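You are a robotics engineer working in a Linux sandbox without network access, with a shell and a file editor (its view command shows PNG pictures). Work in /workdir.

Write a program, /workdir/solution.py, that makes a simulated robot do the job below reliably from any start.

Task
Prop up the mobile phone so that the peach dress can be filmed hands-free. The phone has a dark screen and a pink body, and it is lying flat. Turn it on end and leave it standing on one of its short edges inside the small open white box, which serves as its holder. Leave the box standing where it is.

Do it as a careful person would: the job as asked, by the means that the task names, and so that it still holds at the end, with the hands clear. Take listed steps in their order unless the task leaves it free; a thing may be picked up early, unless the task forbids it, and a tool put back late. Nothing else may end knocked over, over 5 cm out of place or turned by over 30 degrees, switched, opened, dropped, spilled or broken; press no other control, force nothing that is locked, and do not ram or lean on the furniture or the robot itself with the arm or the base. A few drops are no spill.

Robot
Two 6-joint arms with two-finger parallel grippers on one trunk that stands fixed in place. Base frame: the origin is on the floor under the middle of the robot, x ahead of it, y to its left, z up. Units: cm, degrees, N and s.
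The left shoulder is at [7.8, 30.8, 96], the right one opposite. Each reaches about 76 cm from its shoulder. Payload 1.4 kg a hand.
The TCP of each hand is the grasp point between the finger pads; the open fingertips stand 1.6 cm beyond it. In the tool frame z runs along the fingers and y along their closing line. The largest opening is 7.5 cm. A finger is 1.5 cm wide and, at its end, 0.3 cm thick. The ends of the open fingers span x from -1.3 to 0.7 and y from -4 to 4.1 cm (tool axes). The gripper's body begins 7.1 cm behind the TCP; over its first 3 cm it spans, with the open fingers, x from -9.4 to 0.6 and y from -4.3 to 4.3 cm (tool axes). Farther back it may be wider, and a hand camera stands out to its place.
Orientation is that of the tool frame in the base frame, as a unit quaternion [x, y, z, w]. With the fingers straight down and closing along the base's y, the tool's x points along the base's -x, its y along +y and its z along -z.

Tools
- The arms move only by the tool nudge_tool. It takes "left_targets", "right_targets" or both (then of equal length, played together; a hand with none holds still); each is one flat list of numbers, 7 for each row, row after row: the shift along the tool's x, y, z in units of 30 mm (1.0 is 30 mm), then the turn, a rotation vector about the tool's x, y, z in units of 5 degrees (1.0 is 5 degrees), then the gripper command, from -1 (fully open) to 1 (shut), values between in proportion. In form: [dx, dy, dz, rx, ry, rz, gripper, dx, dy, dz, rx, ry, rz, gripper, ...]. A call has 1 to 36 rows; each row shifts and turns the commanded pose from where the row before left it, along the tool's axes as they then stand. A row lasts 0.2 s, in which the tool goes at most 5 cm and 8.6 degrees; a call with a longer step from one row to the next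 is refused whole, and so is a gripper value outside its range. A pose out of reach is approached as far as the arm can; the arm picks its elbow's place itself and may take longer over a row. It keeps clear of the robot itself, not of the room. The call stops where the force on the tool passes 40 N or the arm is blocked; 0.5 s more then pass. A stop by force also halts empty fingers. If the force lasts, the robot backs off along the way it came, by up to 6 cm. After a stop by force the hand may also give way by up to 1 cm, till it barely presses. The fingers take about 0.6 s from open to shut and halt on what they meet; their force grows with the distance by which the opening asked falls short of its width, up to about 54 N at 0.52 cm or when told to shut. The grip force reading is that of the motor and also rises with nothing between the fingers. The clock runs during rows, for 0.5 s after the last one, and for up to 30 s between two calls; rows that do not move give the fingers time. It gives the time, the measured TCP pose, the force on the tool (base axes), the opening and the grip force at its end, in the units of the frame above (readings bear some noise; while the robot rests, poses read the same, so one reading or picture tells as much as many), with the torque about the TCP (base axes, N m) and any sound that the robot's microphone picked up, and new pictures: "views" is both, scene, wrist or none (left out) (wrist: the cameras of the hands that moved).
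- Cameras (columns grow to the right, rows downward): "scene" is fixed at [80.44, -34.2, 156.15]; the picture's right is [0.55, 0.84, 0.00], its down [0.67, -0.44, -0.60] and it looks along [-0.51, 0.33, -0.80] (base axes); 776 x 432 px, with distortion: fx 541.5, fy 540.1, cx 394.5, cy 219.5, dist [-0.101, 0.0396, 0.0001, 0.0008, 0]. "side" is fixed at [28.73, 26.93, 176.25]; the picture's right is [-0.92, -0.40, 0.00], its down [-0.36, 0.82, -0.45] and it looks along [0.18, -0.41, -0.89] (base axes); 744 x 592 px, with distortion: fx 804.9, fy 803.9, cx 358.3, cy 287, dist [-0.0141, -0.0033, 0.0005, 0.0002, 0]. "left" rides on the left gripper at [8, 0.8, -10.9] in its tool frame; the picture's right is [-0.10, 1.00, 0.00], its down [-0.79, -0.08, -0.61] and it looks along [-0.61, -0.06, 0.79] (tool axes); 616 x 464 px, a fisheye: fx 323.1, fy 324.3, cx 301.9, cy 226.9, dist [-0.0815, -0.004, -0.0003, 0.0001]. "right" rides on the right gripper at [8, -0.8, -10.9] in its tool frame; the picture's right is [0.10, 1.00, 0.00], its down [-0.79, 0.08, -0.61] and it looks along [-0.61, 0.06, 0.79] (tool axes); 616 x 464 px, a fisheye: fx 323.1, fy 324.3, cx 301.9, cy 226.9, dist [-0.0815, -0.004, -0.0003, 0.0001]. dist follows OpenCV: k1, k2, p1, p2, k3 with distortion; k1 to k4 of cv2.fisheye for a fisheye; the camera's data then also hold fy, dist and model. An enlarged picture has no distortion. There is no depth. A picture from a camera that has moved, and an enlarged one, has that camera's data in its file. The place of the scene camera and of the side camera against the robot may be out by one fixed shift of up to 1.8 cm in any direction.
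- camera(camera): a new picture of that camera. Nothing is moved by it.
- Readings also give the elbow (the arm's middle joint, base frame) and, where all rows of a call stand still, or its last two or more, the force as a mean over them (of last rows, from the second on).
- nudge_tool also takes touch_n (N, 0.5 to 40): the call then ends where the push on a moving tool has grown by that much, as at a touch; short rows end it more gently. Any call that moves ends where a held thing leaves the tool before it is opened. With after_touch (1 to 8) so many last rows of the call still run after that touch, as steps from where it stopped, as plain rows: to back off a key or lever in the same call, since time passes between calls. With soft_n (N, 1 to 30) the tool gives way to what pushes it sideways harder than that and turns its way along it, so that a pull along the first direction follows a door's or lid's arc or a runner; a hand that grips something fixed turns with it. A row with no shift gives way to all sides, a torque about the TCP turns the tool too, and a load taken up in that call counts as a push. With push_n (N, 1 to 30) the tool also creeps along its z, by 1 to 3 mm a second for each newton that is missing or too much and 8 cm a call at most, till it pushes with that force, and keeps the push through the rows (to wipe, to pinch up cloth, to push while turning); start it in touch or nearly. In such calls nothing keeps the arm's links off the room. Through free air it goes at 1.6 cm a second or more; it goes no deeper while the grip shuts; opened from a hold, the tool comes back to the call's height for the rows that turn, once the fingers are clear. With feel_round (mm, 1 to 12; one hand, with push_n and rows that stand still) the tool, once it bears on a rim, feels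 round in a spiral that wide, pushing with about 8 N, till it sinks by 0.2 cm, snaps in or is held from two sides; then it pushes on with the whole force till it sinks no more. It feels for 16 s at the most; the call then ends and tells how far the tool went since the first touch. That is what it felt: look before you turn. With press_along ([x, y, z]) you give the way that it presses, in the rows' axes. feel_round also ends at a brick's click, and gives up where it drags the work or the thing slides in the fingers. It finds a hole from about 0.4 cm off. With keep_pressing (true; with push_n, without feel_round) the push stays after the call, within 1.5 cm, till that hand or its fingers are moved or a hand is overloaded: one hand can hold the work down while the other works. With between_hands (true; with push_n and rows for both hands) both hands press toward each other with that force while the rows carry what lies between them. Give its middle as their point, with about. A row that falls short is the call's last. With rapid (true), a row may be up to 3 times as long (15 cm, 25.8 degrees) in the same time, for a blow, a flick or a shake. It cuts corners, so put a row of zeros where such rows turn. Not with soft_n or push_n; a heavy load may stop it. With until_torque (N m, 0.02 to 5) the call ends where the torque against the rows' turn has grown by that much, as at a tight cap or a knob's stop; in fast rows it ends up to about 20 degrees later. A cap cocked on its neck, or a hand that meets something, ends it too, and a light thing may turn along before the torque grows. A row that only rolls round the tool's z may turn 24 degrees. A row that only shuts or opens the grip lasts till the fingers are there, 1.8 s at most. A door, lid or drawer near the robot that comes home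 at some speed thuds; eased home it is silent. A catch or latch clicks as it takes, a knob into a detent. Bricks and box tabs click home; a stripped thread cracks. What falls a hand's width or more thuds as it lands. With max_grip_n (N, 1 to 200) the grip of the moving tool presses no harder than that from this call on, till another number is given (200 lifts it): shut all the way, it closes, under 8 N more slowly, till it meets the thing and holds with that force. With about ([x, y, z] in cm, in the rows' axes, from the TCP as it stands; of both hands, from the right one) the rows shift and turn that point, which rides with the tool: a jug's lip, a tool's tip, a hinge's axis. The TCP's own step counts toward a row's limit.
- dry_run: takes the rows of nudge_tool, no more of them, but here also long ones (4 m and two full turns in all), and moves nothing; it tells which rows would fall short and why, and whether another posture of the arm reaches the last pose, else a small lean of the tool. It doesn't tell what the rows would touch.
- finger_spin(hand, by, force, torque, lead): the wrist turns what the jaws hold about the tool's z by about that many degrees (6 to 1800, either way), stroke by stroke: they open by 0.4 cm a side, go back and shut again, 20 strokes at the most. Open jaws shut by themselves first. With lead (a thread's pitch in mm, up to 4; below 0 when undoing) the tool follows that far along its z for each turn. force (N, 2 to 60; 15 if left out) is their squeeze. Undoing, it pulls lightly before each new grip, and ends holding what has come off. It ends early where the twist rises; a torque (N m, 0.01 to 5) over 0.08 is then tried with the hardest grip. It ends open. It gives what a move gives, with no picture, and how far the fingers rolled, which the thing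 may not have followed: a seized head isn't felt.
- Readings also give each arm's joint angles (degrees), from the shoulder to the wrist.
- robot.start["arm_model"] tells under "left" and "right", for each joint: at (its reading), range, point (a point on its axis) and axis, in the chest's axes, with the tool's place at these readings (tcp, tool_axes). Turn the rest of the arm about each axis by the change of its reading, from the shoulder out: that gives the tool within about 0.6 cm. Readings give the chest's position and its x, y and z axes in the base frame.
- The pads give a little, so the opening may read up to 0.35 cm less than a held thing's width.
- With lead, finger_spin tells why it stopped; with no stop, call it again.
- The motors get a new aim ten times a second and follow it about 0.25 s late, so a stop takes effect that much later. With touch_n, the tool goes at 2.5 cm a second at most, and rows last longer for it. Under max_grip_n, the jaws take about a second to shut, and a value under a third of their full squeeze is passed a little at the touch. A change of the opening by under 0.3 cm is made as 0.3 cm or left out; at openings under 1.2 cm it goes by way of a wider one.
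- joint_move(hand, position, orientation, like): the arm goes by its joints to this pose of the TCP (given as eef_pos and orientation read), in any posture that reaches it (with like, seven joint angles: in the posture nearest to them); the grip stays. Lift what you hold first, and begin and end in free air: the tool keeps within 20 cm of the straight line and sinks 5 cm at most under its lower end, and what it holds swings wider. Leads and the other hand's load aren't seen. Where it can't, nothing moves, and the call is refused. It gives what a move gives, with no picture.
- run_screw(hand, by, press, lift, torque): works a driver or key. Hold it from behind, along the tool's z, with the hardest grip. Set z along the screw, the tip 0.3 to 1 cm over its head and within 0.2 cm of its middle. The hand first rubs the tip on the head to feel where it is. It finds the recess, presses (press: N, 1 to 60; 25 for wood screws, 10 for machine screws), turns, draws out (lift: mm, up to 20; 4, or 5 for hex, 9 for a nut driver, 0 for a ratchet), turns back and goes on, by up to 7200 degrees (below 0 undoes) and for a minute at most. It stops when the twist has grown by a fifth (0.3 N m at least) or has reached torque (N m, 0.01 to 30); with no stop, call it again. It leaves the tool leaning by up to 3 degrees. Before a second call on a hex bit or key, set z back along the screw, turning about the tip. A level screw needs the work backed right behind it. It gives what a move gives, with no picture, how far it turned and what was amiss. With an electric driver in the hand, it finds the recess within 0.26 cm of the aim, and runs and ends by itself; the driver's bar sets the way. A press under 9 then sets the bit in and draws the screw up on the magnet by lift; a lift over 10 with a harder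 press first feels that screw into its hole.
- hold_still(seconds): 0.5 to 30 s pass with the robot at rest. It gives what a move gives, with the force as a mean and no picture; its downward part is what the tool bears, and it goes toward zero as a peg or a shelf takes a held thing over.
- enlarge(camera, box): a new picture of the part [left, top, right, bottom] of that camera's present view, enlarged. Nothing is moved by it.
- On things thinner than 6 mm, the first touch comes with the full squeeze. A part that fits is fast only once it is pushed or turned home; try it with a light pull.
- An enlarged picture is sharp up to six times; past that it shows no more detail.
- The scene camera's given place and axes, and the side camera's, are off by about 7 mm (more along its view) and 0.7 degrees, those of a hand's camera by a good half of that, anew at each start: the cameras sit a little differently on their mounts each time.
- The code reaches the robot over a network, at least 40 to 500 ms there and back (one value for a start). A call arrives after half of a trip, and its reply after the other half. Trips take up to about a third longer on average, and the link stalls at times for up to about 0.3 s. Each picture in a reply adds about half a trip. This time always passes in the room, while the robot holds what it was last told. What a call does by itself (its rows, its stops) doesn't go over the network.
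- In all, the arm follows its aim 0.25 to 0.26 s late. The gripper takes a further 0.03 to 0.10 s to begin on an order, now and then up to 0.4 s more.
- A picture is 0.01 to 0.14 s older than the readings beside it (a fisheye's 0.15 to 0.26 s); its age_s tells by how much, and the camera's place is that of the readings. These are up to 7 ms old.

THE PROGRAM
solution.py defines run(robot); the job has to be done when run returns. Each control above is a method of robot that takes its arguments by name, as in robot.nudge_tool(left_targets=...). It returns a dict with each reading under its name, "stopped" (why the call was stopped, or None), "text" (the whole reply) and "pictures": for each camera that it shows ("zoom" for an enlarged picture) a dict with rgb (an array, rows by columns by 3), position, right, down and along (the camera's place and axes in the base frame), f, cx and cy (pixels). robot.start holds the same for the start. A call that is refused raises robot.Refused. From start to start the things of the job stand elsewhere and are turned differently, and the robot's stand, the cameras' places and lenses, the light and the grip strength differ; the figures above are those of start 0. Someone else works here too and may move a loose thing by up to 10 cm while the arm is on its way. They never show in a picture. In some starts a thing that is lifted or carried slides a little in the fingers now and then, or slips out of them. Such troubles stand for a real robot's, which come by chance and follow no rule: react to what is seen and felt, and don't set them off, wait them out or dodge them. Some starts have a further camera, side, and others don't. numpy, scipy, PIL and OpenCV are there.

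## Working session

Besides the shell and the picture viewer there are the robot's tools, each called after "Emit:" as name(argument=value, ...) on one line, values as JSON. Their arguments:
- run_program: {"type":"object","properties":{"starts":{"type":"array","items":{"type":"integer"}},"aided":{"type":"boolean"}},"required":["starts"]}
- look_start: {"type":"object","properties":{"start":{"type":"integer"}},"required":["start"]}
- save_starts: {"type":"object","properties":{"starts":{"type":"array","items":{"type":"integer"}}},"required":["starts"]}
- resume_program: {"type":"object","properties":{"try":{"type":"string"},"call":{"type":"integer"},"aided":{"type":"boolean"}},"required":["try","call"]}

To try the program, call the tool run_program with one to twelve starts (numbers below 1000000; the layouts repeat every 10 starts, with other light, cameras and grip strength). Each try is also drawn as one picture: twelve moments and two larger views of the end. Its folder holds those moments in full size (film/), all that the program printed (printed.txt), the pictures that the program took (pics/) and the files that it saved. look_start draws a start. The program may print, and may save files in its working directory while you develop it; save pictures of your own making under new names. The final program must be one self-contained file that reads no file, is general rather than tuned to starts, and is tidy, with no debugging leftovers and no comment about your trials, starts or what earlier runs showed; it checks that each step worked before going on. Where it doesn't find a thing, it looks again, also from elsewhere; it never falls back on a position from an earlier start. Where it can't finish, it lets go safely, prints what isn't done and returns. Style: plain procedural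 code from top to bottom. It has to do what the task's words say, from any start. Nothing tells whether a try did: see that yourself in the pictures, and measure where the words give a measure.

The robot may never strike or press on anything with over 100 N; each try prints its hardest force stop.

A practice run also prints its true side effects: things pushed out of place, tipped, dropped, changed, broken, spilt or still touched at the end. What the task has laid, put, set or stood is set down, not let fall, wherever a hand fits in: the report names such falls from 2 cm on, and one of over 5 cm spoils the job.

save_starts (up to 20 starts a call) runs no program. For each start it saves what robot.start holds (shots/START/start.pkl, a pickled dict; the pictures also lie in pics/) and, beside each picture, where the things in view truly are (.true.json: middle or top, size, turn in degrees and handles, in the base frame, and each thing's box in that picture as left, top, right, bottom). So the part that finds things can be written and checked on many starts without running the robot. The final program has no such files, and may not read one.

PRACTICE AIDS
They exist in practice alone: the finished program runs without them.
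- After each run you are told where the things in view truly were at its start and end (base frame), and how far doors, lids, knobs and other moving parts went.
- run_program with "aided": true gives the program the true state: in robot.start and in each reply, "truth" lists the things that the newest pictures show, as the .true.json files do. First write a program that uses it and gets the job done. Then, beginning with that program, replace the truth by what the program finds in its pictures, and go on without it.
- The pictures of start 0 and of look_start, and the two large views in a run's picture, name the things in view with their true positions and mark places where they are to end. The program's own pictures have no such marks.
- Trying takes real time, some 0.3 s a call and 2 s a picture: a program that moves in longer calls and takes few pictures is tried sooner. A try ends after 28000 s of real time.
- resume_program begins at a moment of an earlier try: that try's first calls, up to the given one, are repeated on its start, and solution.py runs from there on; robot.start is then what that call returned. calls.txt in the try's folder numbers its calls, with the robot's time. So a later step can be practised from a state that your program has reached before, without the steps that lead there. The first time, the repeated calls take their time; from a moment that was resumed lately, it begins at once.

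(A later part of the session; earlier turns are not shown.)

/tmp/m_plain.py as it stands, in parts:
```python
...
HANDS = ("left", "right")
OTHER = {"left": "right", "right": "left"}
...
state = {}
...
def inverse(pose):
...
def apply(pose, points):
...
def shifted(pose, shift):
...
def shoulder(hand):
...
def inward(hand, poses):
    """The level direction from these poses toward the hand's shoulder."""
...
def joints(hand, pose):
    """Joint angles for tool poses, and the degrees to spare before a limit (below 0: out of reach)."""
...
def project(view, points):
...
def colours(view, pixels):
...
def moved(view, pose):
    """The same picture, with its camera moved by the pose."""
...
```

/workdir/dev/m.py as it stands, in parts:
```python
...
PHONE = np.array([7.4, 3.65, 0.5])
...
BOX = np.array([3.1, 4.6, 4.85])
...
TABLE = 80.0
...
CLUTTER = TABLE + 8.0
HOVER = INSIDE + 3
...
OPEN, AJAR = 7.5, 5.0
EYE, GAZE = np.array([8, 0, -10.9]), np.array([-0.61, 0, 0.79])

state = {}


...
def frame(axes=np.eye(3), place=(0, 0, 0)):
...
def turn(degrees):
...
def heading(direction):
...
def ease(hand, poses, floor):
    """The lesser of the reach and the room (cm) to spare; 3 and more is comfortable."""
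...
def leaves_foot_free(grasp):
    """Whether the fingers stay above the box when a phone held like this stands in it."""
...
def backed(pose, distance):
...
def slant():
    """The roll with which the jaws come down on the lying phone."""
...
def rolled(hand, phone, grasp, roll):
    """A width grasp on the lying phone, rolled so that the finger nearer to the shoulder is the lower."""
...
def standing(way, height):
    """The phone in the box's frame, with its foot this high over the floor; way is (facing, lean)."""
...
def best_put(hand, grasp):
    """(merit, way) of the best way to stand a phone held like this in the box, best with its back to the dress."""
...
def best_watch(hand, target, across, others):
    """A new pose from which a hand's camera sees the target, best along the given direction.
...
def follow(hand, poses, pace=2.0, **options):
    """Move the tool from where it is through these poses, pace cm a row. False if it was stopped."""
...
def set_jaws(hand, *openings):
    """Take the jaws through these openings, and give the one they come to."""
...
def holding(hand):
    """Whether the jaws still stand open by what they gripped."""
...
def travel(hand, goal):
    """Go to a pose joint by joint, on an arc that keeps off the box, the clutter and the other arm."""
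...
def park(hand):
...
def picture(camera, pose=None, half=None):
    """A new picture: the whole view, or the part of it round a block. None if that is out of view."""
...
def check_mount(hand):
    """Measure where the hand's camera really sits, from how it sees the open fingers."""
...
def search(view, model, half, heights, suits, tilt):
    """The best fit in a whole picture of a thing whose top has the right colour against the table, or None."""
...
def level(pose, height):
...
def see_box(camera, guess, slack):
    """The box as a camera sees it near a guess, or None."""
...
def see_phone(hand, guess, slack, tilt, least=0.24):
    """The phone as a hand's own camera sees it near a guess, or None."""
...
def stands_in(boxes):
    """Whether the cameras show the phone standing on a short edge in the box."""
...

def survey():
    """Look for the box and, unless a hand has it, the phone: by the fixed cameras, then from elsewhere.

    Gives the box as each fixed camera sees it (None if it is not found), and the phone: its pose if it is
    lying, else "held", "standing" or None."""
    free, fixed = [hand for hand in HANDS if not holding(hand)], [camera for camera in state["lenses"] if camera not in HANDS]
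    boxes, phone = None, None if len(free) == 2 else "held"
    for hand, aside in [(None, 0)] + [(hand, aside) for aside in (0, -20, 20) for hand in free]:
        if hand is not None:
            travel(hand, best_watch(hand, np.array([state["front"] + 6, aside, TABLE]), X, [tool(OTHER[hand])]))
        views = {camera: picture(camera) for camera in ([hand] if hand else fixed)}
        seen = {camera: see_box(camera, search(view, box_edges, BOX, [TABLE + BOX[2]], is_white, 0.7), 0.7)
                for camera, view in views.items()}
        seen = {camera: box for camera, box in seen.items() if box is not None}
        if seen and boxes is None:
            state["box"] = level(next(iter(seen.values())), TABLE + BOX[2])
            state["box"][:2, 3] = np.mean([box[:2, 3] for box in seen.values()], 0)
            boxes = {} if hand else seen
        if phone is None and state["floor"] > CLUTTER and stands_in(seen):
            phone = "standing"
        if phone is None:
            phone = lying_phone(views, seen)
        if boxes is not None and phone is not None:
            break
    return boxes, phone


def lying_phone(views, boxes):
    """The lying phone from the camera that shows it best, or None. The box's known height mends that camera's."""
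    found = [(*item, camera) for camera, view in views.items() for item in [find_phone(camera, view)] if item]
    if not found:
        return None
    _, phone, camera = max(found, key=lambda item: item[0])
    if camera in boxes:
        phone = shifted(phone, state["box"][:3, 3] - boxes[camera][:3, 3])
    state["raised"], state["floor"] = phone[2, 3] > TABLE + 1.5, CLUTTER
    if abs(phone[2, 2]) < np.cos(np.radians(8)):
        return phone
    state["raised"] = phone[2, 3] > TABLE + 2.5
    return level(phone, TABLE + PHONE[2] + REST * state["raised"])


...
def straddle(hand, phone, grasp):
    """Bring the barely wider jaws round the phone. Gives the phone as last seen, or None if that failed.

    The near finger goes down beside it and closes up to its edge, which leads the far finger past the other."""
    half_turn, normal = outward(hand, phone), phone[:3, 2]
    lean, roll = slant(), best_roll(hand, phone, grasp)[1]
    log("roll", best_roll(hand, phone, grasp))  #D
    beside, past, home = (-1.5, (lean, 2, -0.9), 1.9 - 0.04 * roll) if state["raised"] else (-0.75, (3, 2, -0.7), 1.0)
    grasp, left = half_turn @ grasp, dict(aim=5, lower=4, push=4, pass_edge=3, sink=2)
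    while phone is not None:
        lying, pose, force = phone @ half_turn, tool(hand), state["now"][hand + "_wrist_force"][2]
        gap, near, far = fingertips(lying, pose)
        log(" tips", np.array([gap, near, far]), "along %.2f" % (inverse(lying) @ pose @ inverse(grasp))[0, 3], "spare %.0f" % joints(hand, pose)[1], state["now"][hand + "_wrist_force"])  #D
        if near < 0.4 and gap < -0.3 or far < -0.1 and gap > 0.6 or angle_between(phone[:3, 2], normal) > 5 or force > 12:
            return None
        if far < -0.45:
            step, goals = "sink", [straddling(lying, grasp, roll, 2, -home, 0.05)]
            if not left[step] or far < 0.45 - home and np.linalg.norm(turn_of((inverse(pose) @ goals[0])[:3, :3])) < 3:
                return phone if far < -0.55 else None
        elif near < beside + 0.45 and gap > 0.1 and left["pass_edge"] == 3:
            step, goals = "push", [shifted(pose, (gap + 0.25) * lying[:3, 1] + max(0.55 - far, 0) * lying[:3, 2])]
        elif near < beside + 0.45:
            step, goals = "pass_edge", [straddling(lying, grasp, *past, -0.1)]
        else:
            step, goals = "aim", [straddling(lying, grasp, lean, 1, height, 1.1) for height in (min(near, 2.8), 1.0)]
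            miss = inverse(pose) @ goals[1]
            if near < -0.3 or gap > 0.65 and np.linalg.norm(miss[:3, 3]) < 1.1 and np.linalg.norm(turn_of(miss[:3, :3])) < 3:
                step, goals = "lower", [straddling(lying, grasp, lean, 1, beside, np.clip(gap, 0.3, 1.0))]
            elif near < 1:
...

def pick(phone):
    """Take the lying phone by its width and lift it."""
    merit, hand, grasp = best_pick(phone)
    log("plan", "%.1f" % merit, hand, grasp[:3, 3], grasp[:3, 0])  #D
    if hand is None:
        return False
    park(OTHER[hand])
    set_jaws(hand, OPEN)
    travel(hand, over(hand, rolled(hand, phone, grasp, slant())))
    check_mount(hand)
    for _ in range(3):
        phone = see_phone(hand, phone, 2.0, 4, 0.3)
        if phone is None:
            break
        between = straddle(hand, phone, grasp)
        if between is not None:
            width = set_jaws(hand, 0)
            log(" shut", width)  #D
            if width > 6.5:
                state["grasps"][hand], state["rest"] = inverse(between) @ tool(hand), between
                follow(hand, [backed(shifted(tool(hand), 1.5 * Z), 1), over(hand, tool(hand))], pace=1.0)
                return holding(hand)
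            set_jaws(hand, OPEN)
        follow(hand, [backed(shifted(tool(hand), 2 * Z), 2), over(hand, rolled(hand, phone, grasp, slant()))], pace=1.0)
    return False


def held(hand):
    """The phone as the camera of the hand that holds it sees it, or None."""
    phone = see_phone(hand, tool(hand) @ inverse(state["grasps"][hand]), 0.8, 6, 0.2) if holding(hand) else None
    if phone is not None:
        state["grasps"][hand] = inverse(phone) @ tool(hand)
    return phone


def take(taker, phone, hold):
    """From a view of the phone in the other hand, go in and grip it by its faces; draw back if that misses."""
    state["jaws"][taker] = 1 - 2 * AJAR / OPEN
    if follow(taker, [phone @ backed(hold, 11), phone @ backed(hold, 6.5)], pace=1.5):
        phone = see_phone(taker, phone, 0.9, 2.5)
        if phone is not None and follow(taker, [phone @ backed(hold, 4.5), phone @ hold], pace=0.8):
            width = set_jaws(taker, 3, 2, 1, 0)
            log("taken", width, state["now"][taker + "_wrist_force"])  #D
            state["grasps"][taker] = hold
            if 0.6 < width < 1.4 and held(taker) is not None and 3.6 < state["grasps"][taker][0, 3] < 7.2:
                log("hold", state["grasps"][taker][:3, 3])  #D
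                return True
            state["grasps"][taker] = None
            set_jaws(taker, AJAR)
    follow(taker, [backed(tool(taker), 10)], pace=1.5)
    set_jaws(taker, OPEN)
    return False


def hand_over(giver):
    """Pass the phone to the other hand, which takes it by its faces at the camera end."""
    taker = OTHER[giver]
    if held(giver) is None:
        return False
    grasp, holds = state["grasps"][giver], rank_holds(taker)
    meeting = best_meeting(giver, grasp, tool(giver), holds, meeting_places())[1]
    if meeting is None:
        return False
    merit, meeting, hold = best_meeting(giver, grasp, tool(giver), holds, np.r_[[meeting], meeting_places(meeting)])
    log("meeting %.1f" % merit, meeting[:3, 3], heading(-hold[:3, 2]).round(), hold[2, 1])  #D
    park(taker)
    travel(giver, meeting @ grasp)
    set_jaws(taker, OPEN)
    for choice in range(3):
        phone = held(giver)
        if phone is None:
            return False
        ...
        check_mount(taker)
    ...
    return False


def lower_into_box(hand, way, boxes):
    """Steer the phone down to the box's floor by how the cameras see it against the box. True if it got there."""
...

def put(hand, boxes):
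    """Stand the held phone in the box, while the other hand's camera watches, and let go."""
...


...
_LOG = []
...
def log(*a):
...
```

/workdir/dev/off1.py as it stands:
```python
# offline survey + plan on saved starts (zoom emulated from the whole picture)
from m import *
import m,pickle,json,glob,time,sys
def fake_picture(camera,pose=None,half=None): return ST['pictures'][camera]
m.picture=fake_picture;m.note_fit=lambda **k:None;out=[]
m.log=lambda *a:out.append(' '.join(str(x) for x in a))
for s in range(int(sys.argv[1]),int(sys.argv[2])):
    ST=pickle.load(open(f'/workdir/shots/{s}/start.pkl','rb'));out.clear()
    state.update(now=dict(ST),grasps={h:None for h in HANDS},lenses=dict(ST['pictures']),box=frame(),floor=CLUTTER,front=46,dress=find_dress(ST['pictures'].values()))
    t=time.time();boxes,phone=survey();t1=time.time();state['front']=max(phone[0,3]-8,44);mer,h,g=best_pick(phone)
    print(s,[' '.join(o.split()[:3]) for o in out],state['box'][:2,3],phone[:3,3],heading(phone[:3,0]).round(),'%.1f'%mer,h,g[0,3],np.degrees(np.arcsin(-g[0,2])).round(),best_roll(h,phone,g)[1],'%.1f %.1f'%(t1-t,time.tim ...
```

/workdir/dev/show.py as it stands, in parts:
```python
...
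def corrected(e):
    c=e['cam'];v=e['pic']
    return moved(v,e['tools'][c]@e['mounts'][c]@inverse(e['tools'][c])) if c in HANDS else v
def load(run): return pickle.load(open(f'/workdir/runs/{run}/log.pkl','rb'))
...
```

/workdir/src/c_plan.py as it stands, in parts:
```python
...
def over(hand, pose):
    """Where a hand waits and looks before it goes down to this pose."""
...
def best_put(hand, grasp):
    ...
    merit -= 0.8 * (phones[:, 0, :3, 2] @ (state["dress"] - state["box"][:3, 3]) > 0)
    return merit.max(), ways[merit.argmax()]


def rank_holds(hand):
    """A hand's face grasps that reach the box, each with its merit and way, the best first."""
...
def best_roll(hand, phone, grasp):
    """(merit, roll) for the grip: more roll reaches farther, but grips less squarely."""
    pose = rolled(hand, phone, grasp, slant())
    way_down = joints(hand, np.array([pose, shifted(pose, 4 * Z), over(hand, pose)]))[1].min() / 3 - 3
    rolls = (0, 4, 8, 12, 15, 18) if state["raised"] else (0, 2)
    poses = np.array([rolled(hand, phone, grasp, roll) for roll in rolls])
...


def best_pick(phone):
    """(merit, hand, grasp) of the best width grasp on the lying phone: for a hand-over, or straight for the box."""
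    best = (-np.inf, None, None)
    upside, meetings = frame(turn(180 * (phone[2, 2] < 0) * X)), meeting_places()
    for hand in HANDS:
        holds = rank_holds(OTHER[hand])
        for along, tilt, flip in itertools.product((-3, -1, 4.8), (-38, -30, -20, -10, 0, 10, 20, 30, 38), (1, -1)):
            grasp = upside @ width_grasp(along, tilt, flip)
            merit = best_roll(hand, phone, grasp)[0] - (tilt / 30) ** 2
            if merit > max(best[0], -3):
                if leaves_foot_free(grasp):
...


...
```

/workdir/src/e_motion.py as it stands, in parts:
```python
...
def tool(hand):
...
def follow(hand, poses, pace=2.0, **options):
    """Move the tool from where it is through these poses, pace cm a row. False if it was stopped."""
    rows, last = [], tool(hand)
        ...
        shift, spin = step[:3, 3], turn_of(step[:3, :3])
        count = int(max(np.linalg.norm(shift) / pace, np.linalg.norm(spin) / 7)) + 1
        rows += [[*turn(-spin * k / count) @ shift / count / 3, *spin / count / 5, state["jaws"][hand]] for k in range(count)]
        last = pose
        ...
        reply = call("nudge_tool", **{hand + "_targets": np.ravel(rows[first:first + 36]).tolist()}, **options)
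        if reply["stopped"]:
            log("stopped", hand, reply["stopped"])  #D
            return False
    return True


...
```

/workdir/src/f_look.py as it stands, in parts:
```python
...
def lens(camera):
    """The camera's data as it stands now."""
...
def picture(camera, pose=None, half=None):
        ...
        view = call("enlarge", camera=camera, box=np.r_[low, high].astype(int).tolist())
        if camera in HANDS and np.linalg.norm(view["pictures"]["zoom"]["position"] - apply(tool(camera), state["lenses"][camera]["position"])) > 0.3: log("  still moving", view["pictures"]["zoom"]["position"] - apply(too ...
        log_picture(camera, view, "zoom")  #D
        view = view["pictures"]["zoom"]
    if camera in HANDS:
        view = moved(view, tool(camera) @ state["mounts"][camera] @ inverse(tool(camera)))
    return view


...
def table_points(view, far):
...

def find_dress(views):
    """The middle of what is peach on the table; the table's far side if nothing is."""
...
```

```bash
cd /workdir && rm -rf /tmp/src_v14 && cp -r src /tmp/src_v14 && python3 - <<'E'
import re
def sub(f,a,b):
    s=open('src/'+f).read();assert s.count(a)==1,(f,a,s.count(a));open('src/'+f,'w').write(s.replace(a,b))
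# pictures: fixed mount and white balance
sub('f_look.py','''        if camera in HANDS and np.linalg.norm(view["pictures"]["zoom"]["position"] - apply(tool(camera), state["lenses"][camera]["position"])) > 0.3: log("  still moving", view["pictures"]["zoom"]["position"] - apply(tool(camera), state["lenses"][camera]["position"]))  #D
''','''        if camera in HANDS and np.linalg.norm(view["pictures"]["zoom"]["position"] - apply(tool(camera), state["lenses"][camera]["position"])) > 0.4: log("  still moving", view["pictures"]["zoom"]["position"] - apply(tool(camera), state["lenses"][camera]["position"]))  #D
''')
sub('f_look.py','''    if camera in HANDS:
        view = moved(view, tool(camera) @ state["mounts"][camera] @ inverse(tool(camera)))
    return view
''','''    place = {key: lens(camera)[key] for key in ("position", "right", "down", "along")}
    _LOG[-1]["pic"], _LOG[-1]["gains"] = dict(view, **place), state["gains"][camera]  #D
    return dict(view, rgb=view["rgb"] * state["gains"][camera], **place)
''')
sub('f_look.py','''def find_dress(views):''','''def colour_gains(camera, view):
    """Gains that take a camera's colour cast out, judged by the table or, for a hand's, by the whole view."""
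    if camera in HANDS:
        rgb, usual = view["rgb"].reshape(-1, 3), (0.15, 0, -0.11)
    else:
        rgb, usual = colours(view, project(view, table_points(view, 64))[None])[0], (0.17, 0, -0.155)
    logs = np.log(rgb[rgb[:, 1] >= np.median(rgb[:, 1])] + 5.0)
    return np.exp(np.clip(usual - np.median(logs - logs[:, 1:2], 0), -0.13, 0.13)).astype(np.float32)


def find_dress(views):''')
# motion
sub('e_motion.py','''        count = int(max(np.linalg.norm(shift) / pace, np.linalg.norm(spin) / 7)) + 1
''','''        bend = abs(joints(hand, pose)[0][2] - joints(hand, last)[0][2])
        count = int(max(np.linalg.norm(shift) / pace, bend / 4 / pace, np.linalg.norm(spin) / 7)) + 1
''')
sub('e_motion.py','''        if reply["stopped"]:
            log("stopped", hand, reply["stopped"])  #D
''','''        if reply["stopped"] or "out of reach" in reply["text"]:
            log("stopped", hand, reply["stopped"] or reply["text"].split("out of reach")[1][:160].split("\\n")[0])  #D
''')
sub('e_motion.py','"""Move the tool from where it is through these poses, pace cm a row. False if it was stopped."""','"""Move the tool from where it is through these poses, pace cm a row at most. False if it was cut short."""')
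# planning
sub('c_plan.py','''    way_down = joints(hand, np.array([pose, shifted(pose, 4 * Z), over(hand, pose)]))[1].min() / 3 - 3
''','''    way_down = joints(hand, np.array([shifted(pose, 2 * Z - 2 * inward(hand, pose)), over(hand, pose)]))[1].min() / 3 - 3
''')
sub('c_plan.py','''def best_pick(phone):
    """(merit, hand, grasp) of the best width grasp on the lying phone: for a hand-over, or straight for the box."""
''','''def best_pick(phone, hands, like=None):
    """(merit, hand, grasp) of the best width grasp on the lying phone: for a hand-over, or straight for the box.

    like: a grasp that it has to resemble."""
''')
sub('c_plan.py','''    for hand in HANDS:
        holds = rank_holds(OTHER[hand])
''','''    for hand in hands:
        holds = rank_holds(OTHER[hand])
''')
sub('c_plan.py','''            merit = best_roll(hand, phone, grasp)[0] - (tilt / 30) ** 2
''','''            if like is not None and np.abs(grasp - like)[:3, :3].max() > 0.35:
                continue
            merit = best_roll(hand, phone, grasp)[0] - (tilt / 30) ** 2
''')
sub('c_plan.py','''    return merit.max(), ways[merit.argmax()]
''','''    merit -= 0.03 * max(np.linalg.norm(state["box"][:3, 3] - shoulder(hand)) - 45, 0)
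    return merit.max(), ways[merit.argmax()]
''')
E
grep -n "stopped" runs/014_*/log.txt runs/013_*/log.txt | cut -c1-200 | head
```

```text
runs/014_start24/log.txt:101:126.0 stopped left stopped in row 17 (left hand): the arm was blocked; the commanded pose is now the measured one
runs/014_start32/log.txt:38: 40.3 stopped left stopped in row 9 (left hand): the held thing left the tool; the commanded pose is now the measured one
runs/014_start32/log.txt:79: 86.6 stopped left stopped in row 10 (left hand): the held thing left the tool; the commanded pose is now the measured one
runs/014_start32/log.txt:119:130.4 stopped left stopped in row 7 (left hand): the held thing left the tool; the commanded pose is now the measured one
runs/013_start14/log.txt:1:  0.0 ['stopped', 'text', '3.43 times; it has an f, cx and cy of its own', 'truth', 'pictures']
runs/013_start20/log.txt:1:  0.0 ['stopped', 'text', '4.62 times; it has an f, cx and cy of its own', 'truth', 'pictures']
runs/013_start21/log.txt:1:  0.0 ['stopped', 'text', '5.77 times; it has an f, cx and cy of its own', 'truth', 'pictures']
runs/013_start22/log.txt:1:  0.0 ['stopped', 'text', '4.02 times; it has an f, cx and cy of its own', 'truth', 'pictures']
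runs/013_start22/log.txt:40: 32.4 stopped left stopped in row 3 (left hand): the arm was blocked (hand on something outside); the commanded pose is now the measured one
runs/013_start4/log.txt:1:  0.0 ['stopped', 'text', '3.32 times; it has an f, cx and cy of its own', 'truth', 'pictures']
```

```bash
cd /workdir && python3 - <<'E'
def sub(f,a,b):
    s=open('src/'+f).read();assert s.count(a)==1,(f,a,s.count(a));open('src/'+f,'w').write(s.replace(a,b))
def between(f,a,b,new):
    s=open('src/'+f).read();i=s.index(a);j=s.index(b,i) if b else len(s);open('src/'+f,'w').write(s[:i]+new+s[j:])
between('f_look.py','def survey():','def lying_phone','''def note_box(seen):
    """Keep where each camera shows the box, and forget older sightings if it has moved since."""
    known = state["boxes"]
    for camera, box in seen.items():
        before, allowed = (known[camera], 0.7) if camera in known and camera not in HANDS else (state["box"], 3.5)
        if np.linalg.norm(box[:2, 3] - before[:2, 3]) > allowed:
            known.clear()
    known.update(seen)
    state["box"] = level(next(iter(seen.values())), TABLE + BOX[2])
    state["box"][:2, 3] = np.mean([box[:2, 3] for box in known.values()], 0)


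def survey(in_doubt):
    """Look for the box and, unless a hand has it, the phone: by the fixed cameras, then from elsewhere.

    Gives the phone's pose if it is lying, else "held" or "standing"; None if either thing is not found.
    Unless in doubt, a box that an arm hides counts as where it was last seen."""
    free = [hand for hand in HANDS if not holding(hand)]
    phone, box_found = None if len(free) == 2 else "held", not in_doubt
    for hand, aside in [(None, 0)] + [(hand, aside) for aside in (0, -20, 20) for hand in free]:
        if hand is not None:
            travel(hand, best_watch(hand, np.array([state["front"] + 6, aside, TABLE]), X, [tool(OTHER[hand])]))
        views = {camera: picture(camera) for camera in ([hand] if hand else state["fixed"])}
        seen = {camera: see_box(camera, search(view, box_edges, BOX, [TABLE + BOX[2]], is_white, 0.7), 0.7)
                for camera, view in views.items()}
        seen = {camera: box for camera, box in seen.items() if box is not None}
        if seen:
            note_box(seen)
            box_found = True
        if phone is None and "rest" in state and stands_in(seen):
            phone = "standing"
        if phone is None:
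            phone = lying_phone(views, seen)
        if box_found and phone is not None:
            return phone
    return None


''')
sub('g_task.py','''dict(aim=5, lower=4, push=4, pass_edge=3, sink=2)''','''dict(aim=5, lower=4, push=5, pass_edge=3, sink=2)''')
sub('g_task.py','''[shifted(pose, (gap + 0.25) * lying[:3, 1] + max(0.55 - far, 0) * lying[:3, 2])]''','''[shifted(pose, min(gap + 0.25, 1.4) * lying[:3, 1] + max(0.55 - far, 0) * lying[:3, 2])]''')
between('g_task.py','def pick(phone):','def take(','''def pick(phone):
    """Take the lying phone by its width and lift it."""
    merit, hand, grasp = best_pick(phone, HANDS)
    if hand is None:
        return False
    log("plan", "%.1f" % merit, hand, grasp[:3, 3], grasp[:3, 0])  #D
    park(OTHER[hand])
    set_jaws(hand, OPEN)
    if not travel(hand, over(hand, rolled(hand, phone, grasp, slant()))):
        return False
    check_mount(hand)
    for _ in range(3):
        phone = see_phone(hand, phone, 2.0, 4, 0.3)
        grasp = None if phone is None else best_pick(phone, [hand], grasp)[2]
        if grasp is None:
            break
        log("plan", grasp[:3, 3], grasp[:3, 0])  #D
        between = straddle(hand, phone, grasp)
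        if between is not None:
            width = set_jaws(hand, 0)
            log(" shut", width)  #D
            if width > 6.5:
                state["grasps"][hand], state["rest"] = inverse(between) @ tool(hand), between
                follow(hand, [backed(shifted(tool(hand), 1.5 * Z), 1), over(hand, tool(hand))], pace=1.0)
                return holding(hand)
            set_jaws(hand, OPEN)
        follow(hand, [backed(shifted(tool(hand), 2 * Z), 2), over(hand, rolled(hand, phone, grasp, slant()))], pace=1.0)
    return False


def held(hand):
    """The phone as the camera of the hand that holds it sees it, or None."""
    for slack, tilt, least in ((0.8, 6, 0.25), (2, 18, 0.2)) if holding(hand) else ():
        phone = see_phone(hand, tool(hand) @ inverse(state["grasps"][hand]), slack, tilt, least)
        if phone is not None:
            state["grasps"][hand] = inverse(phone) @ tool(hand)
            return phone
    return None


''')
between('g_task.py','def put(hand, boxes):',None,'''def let_go(hand):
    """Open slowly, so that the phone settles, and take the hand away."""
    width = state["now"][hand + "_opening"] + 0.4
    state["grasps"][hand] = None
    set_jaws(hand, *np.linspace(width, max(width, AJAR), 8).clip(0, OPEN))
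    follow(hand, [backed(shifted(tool(hand), 2 * Z), 3), backed(shifted(tool(hand), 6 * Z), 7)], pace=1.0)
    park(hand)


def put(hand):
    """Stand the held phone in the box, while the other hand's camera watches, and let go."""
    idle, box, grasp = OTHER[hand], state["box"], state["grasps"][hand]
    merit, way = best_put(hand, grasp)
    log("put %.1f" % merit, way)  #D
    hover, down = (box @ standing(way, height) @ grasp for height in (HOVER, 0))
    hover = shifted(hover, 3 * Z + 3 * inward(hand, hover))
    if merit < -2 or not travel(idle, best_watch(idle, box[:3, 3] + 7 * Z, box[:3, 0], [tool(hand), hover, down])):
        return False
    boxes = {camera: state["boxes"][camera] for camera in state["fixed"] if camera in state["boxes"]}
    boxes[idle] = see_box(idle, box, 2) if travel(hand, hover) else None
    if boxes[idle] is None:
        return False
    boxes = {camera: pose @ frame(turn(180 * (pose[:3, 0] @ box[:3, 0] < 0) * Z)) for camera, pose in boxes.items()}
    done = lower_into_box(hand, way, boxes)
    if holding(hand) and not done:
        follow(hand, [shifted(tool(hand), (hover[2, 3] - tool(hand)[2, 3]) * Z)], pace=1.0)
        return False
    state["floor"] = TABLE + 2 * PHONE[0] + 1
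    let_go(hand)
    return done


def lay_down(hand):
    """Lower the held phone to where it lay, as flat as the arm allows, and let go."""
    ways = list(itertools.product((0, 15, 30, 45), (0, 180), (0, 180)))
    rest = frame(turn(heading(state["rest"][:3, 0]) * Z), state["rest"][:3, 3])
    poses = np.array([shifted(rest @ frame(turn(end * Z) @ turn(-pitch * Y) @ turn(face * X)),
                              PHONE[0] * np.sin(np.radians(pitch)) * Z) for pitch, end, face in ways]) @ state["grasps"][hand]
    pose = poses[np.argmax(np.minimum(ease(hand, poses, TABLE), 2) - [pitch / 15 + face / 360 for pitch, _, face in ways])]
    log("lay down", ways[np.argmax(np.minimum(ease(hand, poses, TABLE), 2) - [pitch / 15 + face / 360 for pitch, _, face in ways])], ease(hand, pose, TABLE))  #D
    park(OTHER[hand])
    travel(hand, shifted(pose, 5 * Z + 2 * inward(hand, pose)))
    follow(hand, [shifted(pose, 2 * Z), shifted(pose, -0.5 * Z)], pace=0.5, touch_n=12)
    let_go(hand)


def begin(robot):
    pictures = robot.start["pictures"]
    state.clear()
    state.update(robot=robot, now=dict(robot.start), jaws={hand: -1 for hand in HANDS},
                 grasps={hand: None for hand in HANDS}, mounts={hand: frame() for hand in HANDS},
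                 fixed=[camera for camera in pictures if camera not in HANDS], boxes={}, box=frame(),
                 floor=CLUTTER, front=46)
    state["gains"] = {camera: colour_gains(camera, view) for camera, view in pictures.items()}
    state["lenses"] = {camera: moved(view, inverse(tool(camera))) if camera in HANDS else view
                       for camera, view in pictures.items()}
    state["dress"] = find_dress([dict(view, rgb=view["rgb"] * state["gains"][camera])
                                 for camera, view in pictures.items()])


def run(robot):
    begin(robot)
    worked, setbacks, in_a_row = False, 0, 0
    while setbacks < SETBACKS:
        phone = survey(in_doubt=not worked)
        holder = next((hand for hand in HANDS if holding(hand)), None)
        if phone is None:
            worked, setbacks, trouble = False, setbacks + 3, "the box or the phone is not in sight"
        elif not isinstance(phone, str):
            if "rest" not in state:
                state["front"] = max(phone[0, 3] - 8, 44)
            worked, trouble = pick(phone), "the phone could not be picked up"
        elif phone == "standing":
            for hand in HANDS:
                park(hand)
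            print("The phone stands in the box.")
            return
        elif holder is None:
            worked, trouble = False, "the phone slipped out of the fingers"
        elif leaves_foot_free(state["grasps"][holder]):
            worked, trouble = put(holder), "the phone could not be lowered into the box"
        else:
            worked, trouble = hand_over(holder), "the phone could not be passed to the other hand"
        setbacks, in_a_row = setbacks + (not worked), 0 if worked else in_a_row + 1
        if not worked:
            log("FAILED", trouble)  #D
            print("failed at %.0f" % state["now"]["clock"])  #D
            for hand in HANDS:
                if not holding(hand):
                    park(hand)
                elif in_a_row >= 3 or setbacks >= SETBACKS:
                    lay_down(hand)
    print("Not done: the phone does not stand in the box;", trouble + ".")
''')
sub('a_geometry.py','''EYE, GAZE = np.array([8, 0, -10.9]), np.array([-0.61, 0, 0.79])
''','''EYE, GAZE = np.array([8, 0, -10.9]), np.array([-0.61, 0, 0.79])

SETBACKS = 16
''')
sub('g_task.py','''    park(taker)
    travel(giver, meeting @ grasp)
    set_jaws(taker, OPEN)
''','''    park(taker)
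    if not travel(giver, meeting @ grasp):
        return False
    set_jaws(taker, OPEN)
''')
s=open('dev/show.py').read()
s=s.replace("""    return moved(v,e['tools'][c]@e['mounts'][c]@inverse(e['tools'][c])) if c in HANDS else v""","""    if 'gains' in e: return dict(v,rgb=np.clip(v['rgb']*e['gains'],0,255).astype(np.uint8))
    return moved(v,e['tools'][c]@e['mounts'][c]@inverse(e['tools'][c])) if c in HANDS else v""")
open('dev/show.py','w').write(s)
open('dev/off1.py','w').write('''# offline survey + plan on saved starts (zoom emulated from the whole picture)
from m import *
import m,pickle,json,glob,time,sys,types
def fake_picture(camera,pose=None,half=None): return dict(ST['pictures'][camera],rgb=ST['pictures'][camera]['rgb']*state['gains'][camera])
m.picture=fake_picture;m.note_fit=lambda **k:None;out=[]
m.log=lambda *a:out.append(' '.join(str(x) for x in a))
for s in range(int(sys.argv[1]),int(sys.argv[2])):
    ST=pickle.load(open(f'/workdir/shots/{s}/start.pkl','rb'));out.clear()
    begin(types.SimpleNamespace(start=ST))
    t=time.time();phone=survey(True);t1=time.time();state['front']=max(phone[0,3]-8,44);mer,h,g=best_pick(phone,HANDS)
    print(s,[o.split()[2] for o in out],state['dress'][:2],state['box'][:2,3].round(1),phone[:3,3].round(1),heading(phone[:3,0]).round(),'%.1f'%mer,h,g[0,3],np.degrees(np.arcsin(-g[0,2])).round(),best_roll(h,phone,g)[1],'%.1f %.1f'%(t1-t,time.time()-t1))
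''')
E
./build.sh && cd dev && python3 off1.py 0 20
```

```text
1114 /workdir/final.py
0 ['0.71', '0.57', '0.39', '0.40'] [80. 34.] [ 45.3 -25. ] [54.6  6.6 84.6] 90.0 -0.2 left -1.0 20.0 12 2.9 0.8
1 ['0.69', '0.72', '0.46', '0.49'] [78. 50.] [ 40.2 -20.5] [48.5  1.6 84.6] 90.0 0.8 left -1.0 20.0 4 3.0 0.9
2 ['0.66', '0.35', '0.44', '0.47'] [78. 46.] [ 44.1 -18.5] [52.4  5.4 84.6] 90.0 0.6 left -1.0 20.0 8 3.1 0.5
3 ['0.74', '0.72', '0.46', '0.43'] [80. 52.] [53.3 -8.9] [55.2 11.3 84.6] 90.0 0.1 left -1.0 10.0 12 3.1 0.7
4 ['0.69', '0.27', '0.33'] [86. 40.] [54.9 -5.7] [59.6 11.2 84.6] 90.0 -2.1 left -1.0 38.0 15 2.9 0.6
5 ['0.74', '0.72', '0.39', '0.37'] [76. 48.] [47.6 -3.8] [54.1 10.1 84.6] 91.0 0.1 left -1.0 20.0 8 3.1 0.7
6 ['0.68', '0.67', '0.39', '0.41'] [82. 34.] [ 48.8 -29.7] [53.9  1.7 84.6] 90.0 -0.1 left -1.0 30.0 12 3.1 0.7
7 ['0.60', '0.42', '0.41'] [74. 40.] [ 51.8 -19.7] [51.8  5.2 84.6] 90.0 0.5 left -1.0 20.0 8 3.0 0.5
8 ['0.69', '0.73', '0.41', '0.41'] [78. 36.] [ 46.9 -21.4] [54.6  6.9 84.6] 91.0 0.0 left -1.0 20.0 12 3.1 0.7
9 ['0.66', '0.78', '0.44', '0.48'] [78. 36.] [ 46.8 -15.9] [47.9  1.7 84.6] 90.0 1.0 left -1.0 20.0 4 3.1 0.5
10 ['0.55', '0.75', '0.45'] [82. 38.] [ 44.7 -26.2] [54.1  5.5 84.6] 90.0 -0.2 left -1.0 20.0 12 3.0 0.8
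11 ['0.61', '0.71', '0.40', '0.43'] [78. 36.] [ 40.2 -22. ] [48.2  0.3 84.6] 91.0 0.8 right -3.0 -20.0 0 3.2 1.0
12 ['0.68', '0.65', '0.42', '0.38'] [80. 40.] [ 44.  -18.2] [53.   6.2 84.6] 90.0 0.6 left -1.0 20.0 8 3.2 0.5
13 ['0.76', '0.78', '0.44', '0.42'] [80. 38.] [52.7 -8.1] [54.1 12.3 84.6] 89.0 0.2 left -3.0 10.0 12 3.2 0.7
14 ['0.68', '0.74', '0.33', '0.42'] [82. 52.] [52.5 -7.3] [58.8 10.2 84.6] 90.0 -1.5 left -1.0 30.0 15 3.2 0.7
15 ['0.67', '0.77', '0.46', '0.44'] [76. 51.] [47.4 -1.9] [53.8 11.9 84.6] 91.0 0.3 left -1.0 20.0 4 3.2 0.8
16 ['0.61', '0.73', '0.46', '0.41'] [80. 32.] [ 48.6 -30.7] [53.4  0.8 84.6] 90.0 -0.1 left -1.0 30.0 12 3.1 0.7
17 ['0.72', '0.68', '0.40', '0.46'] [74. 38.] [ 49.2 -19.3] [49.4  5.6 84.6] 90.0 1.1 left -1.0 20.0 0 3.1 0.6
18 ['0.65', '0.70', '0.40', '0.48'] [82. 46.] [ 45.9 -23.2] [53.8  4.9 84.6] 90.0 0.0 left -1.0 20.0 12 3.0 0.8
19 ['0.71', '0.67', '0.44', '0.45'] [78. 46.] [ 48.8 -16.1] [50.   1.5 84.6] 91.0 0.7 left -1.0 20.0 8 3.1 0.5
```

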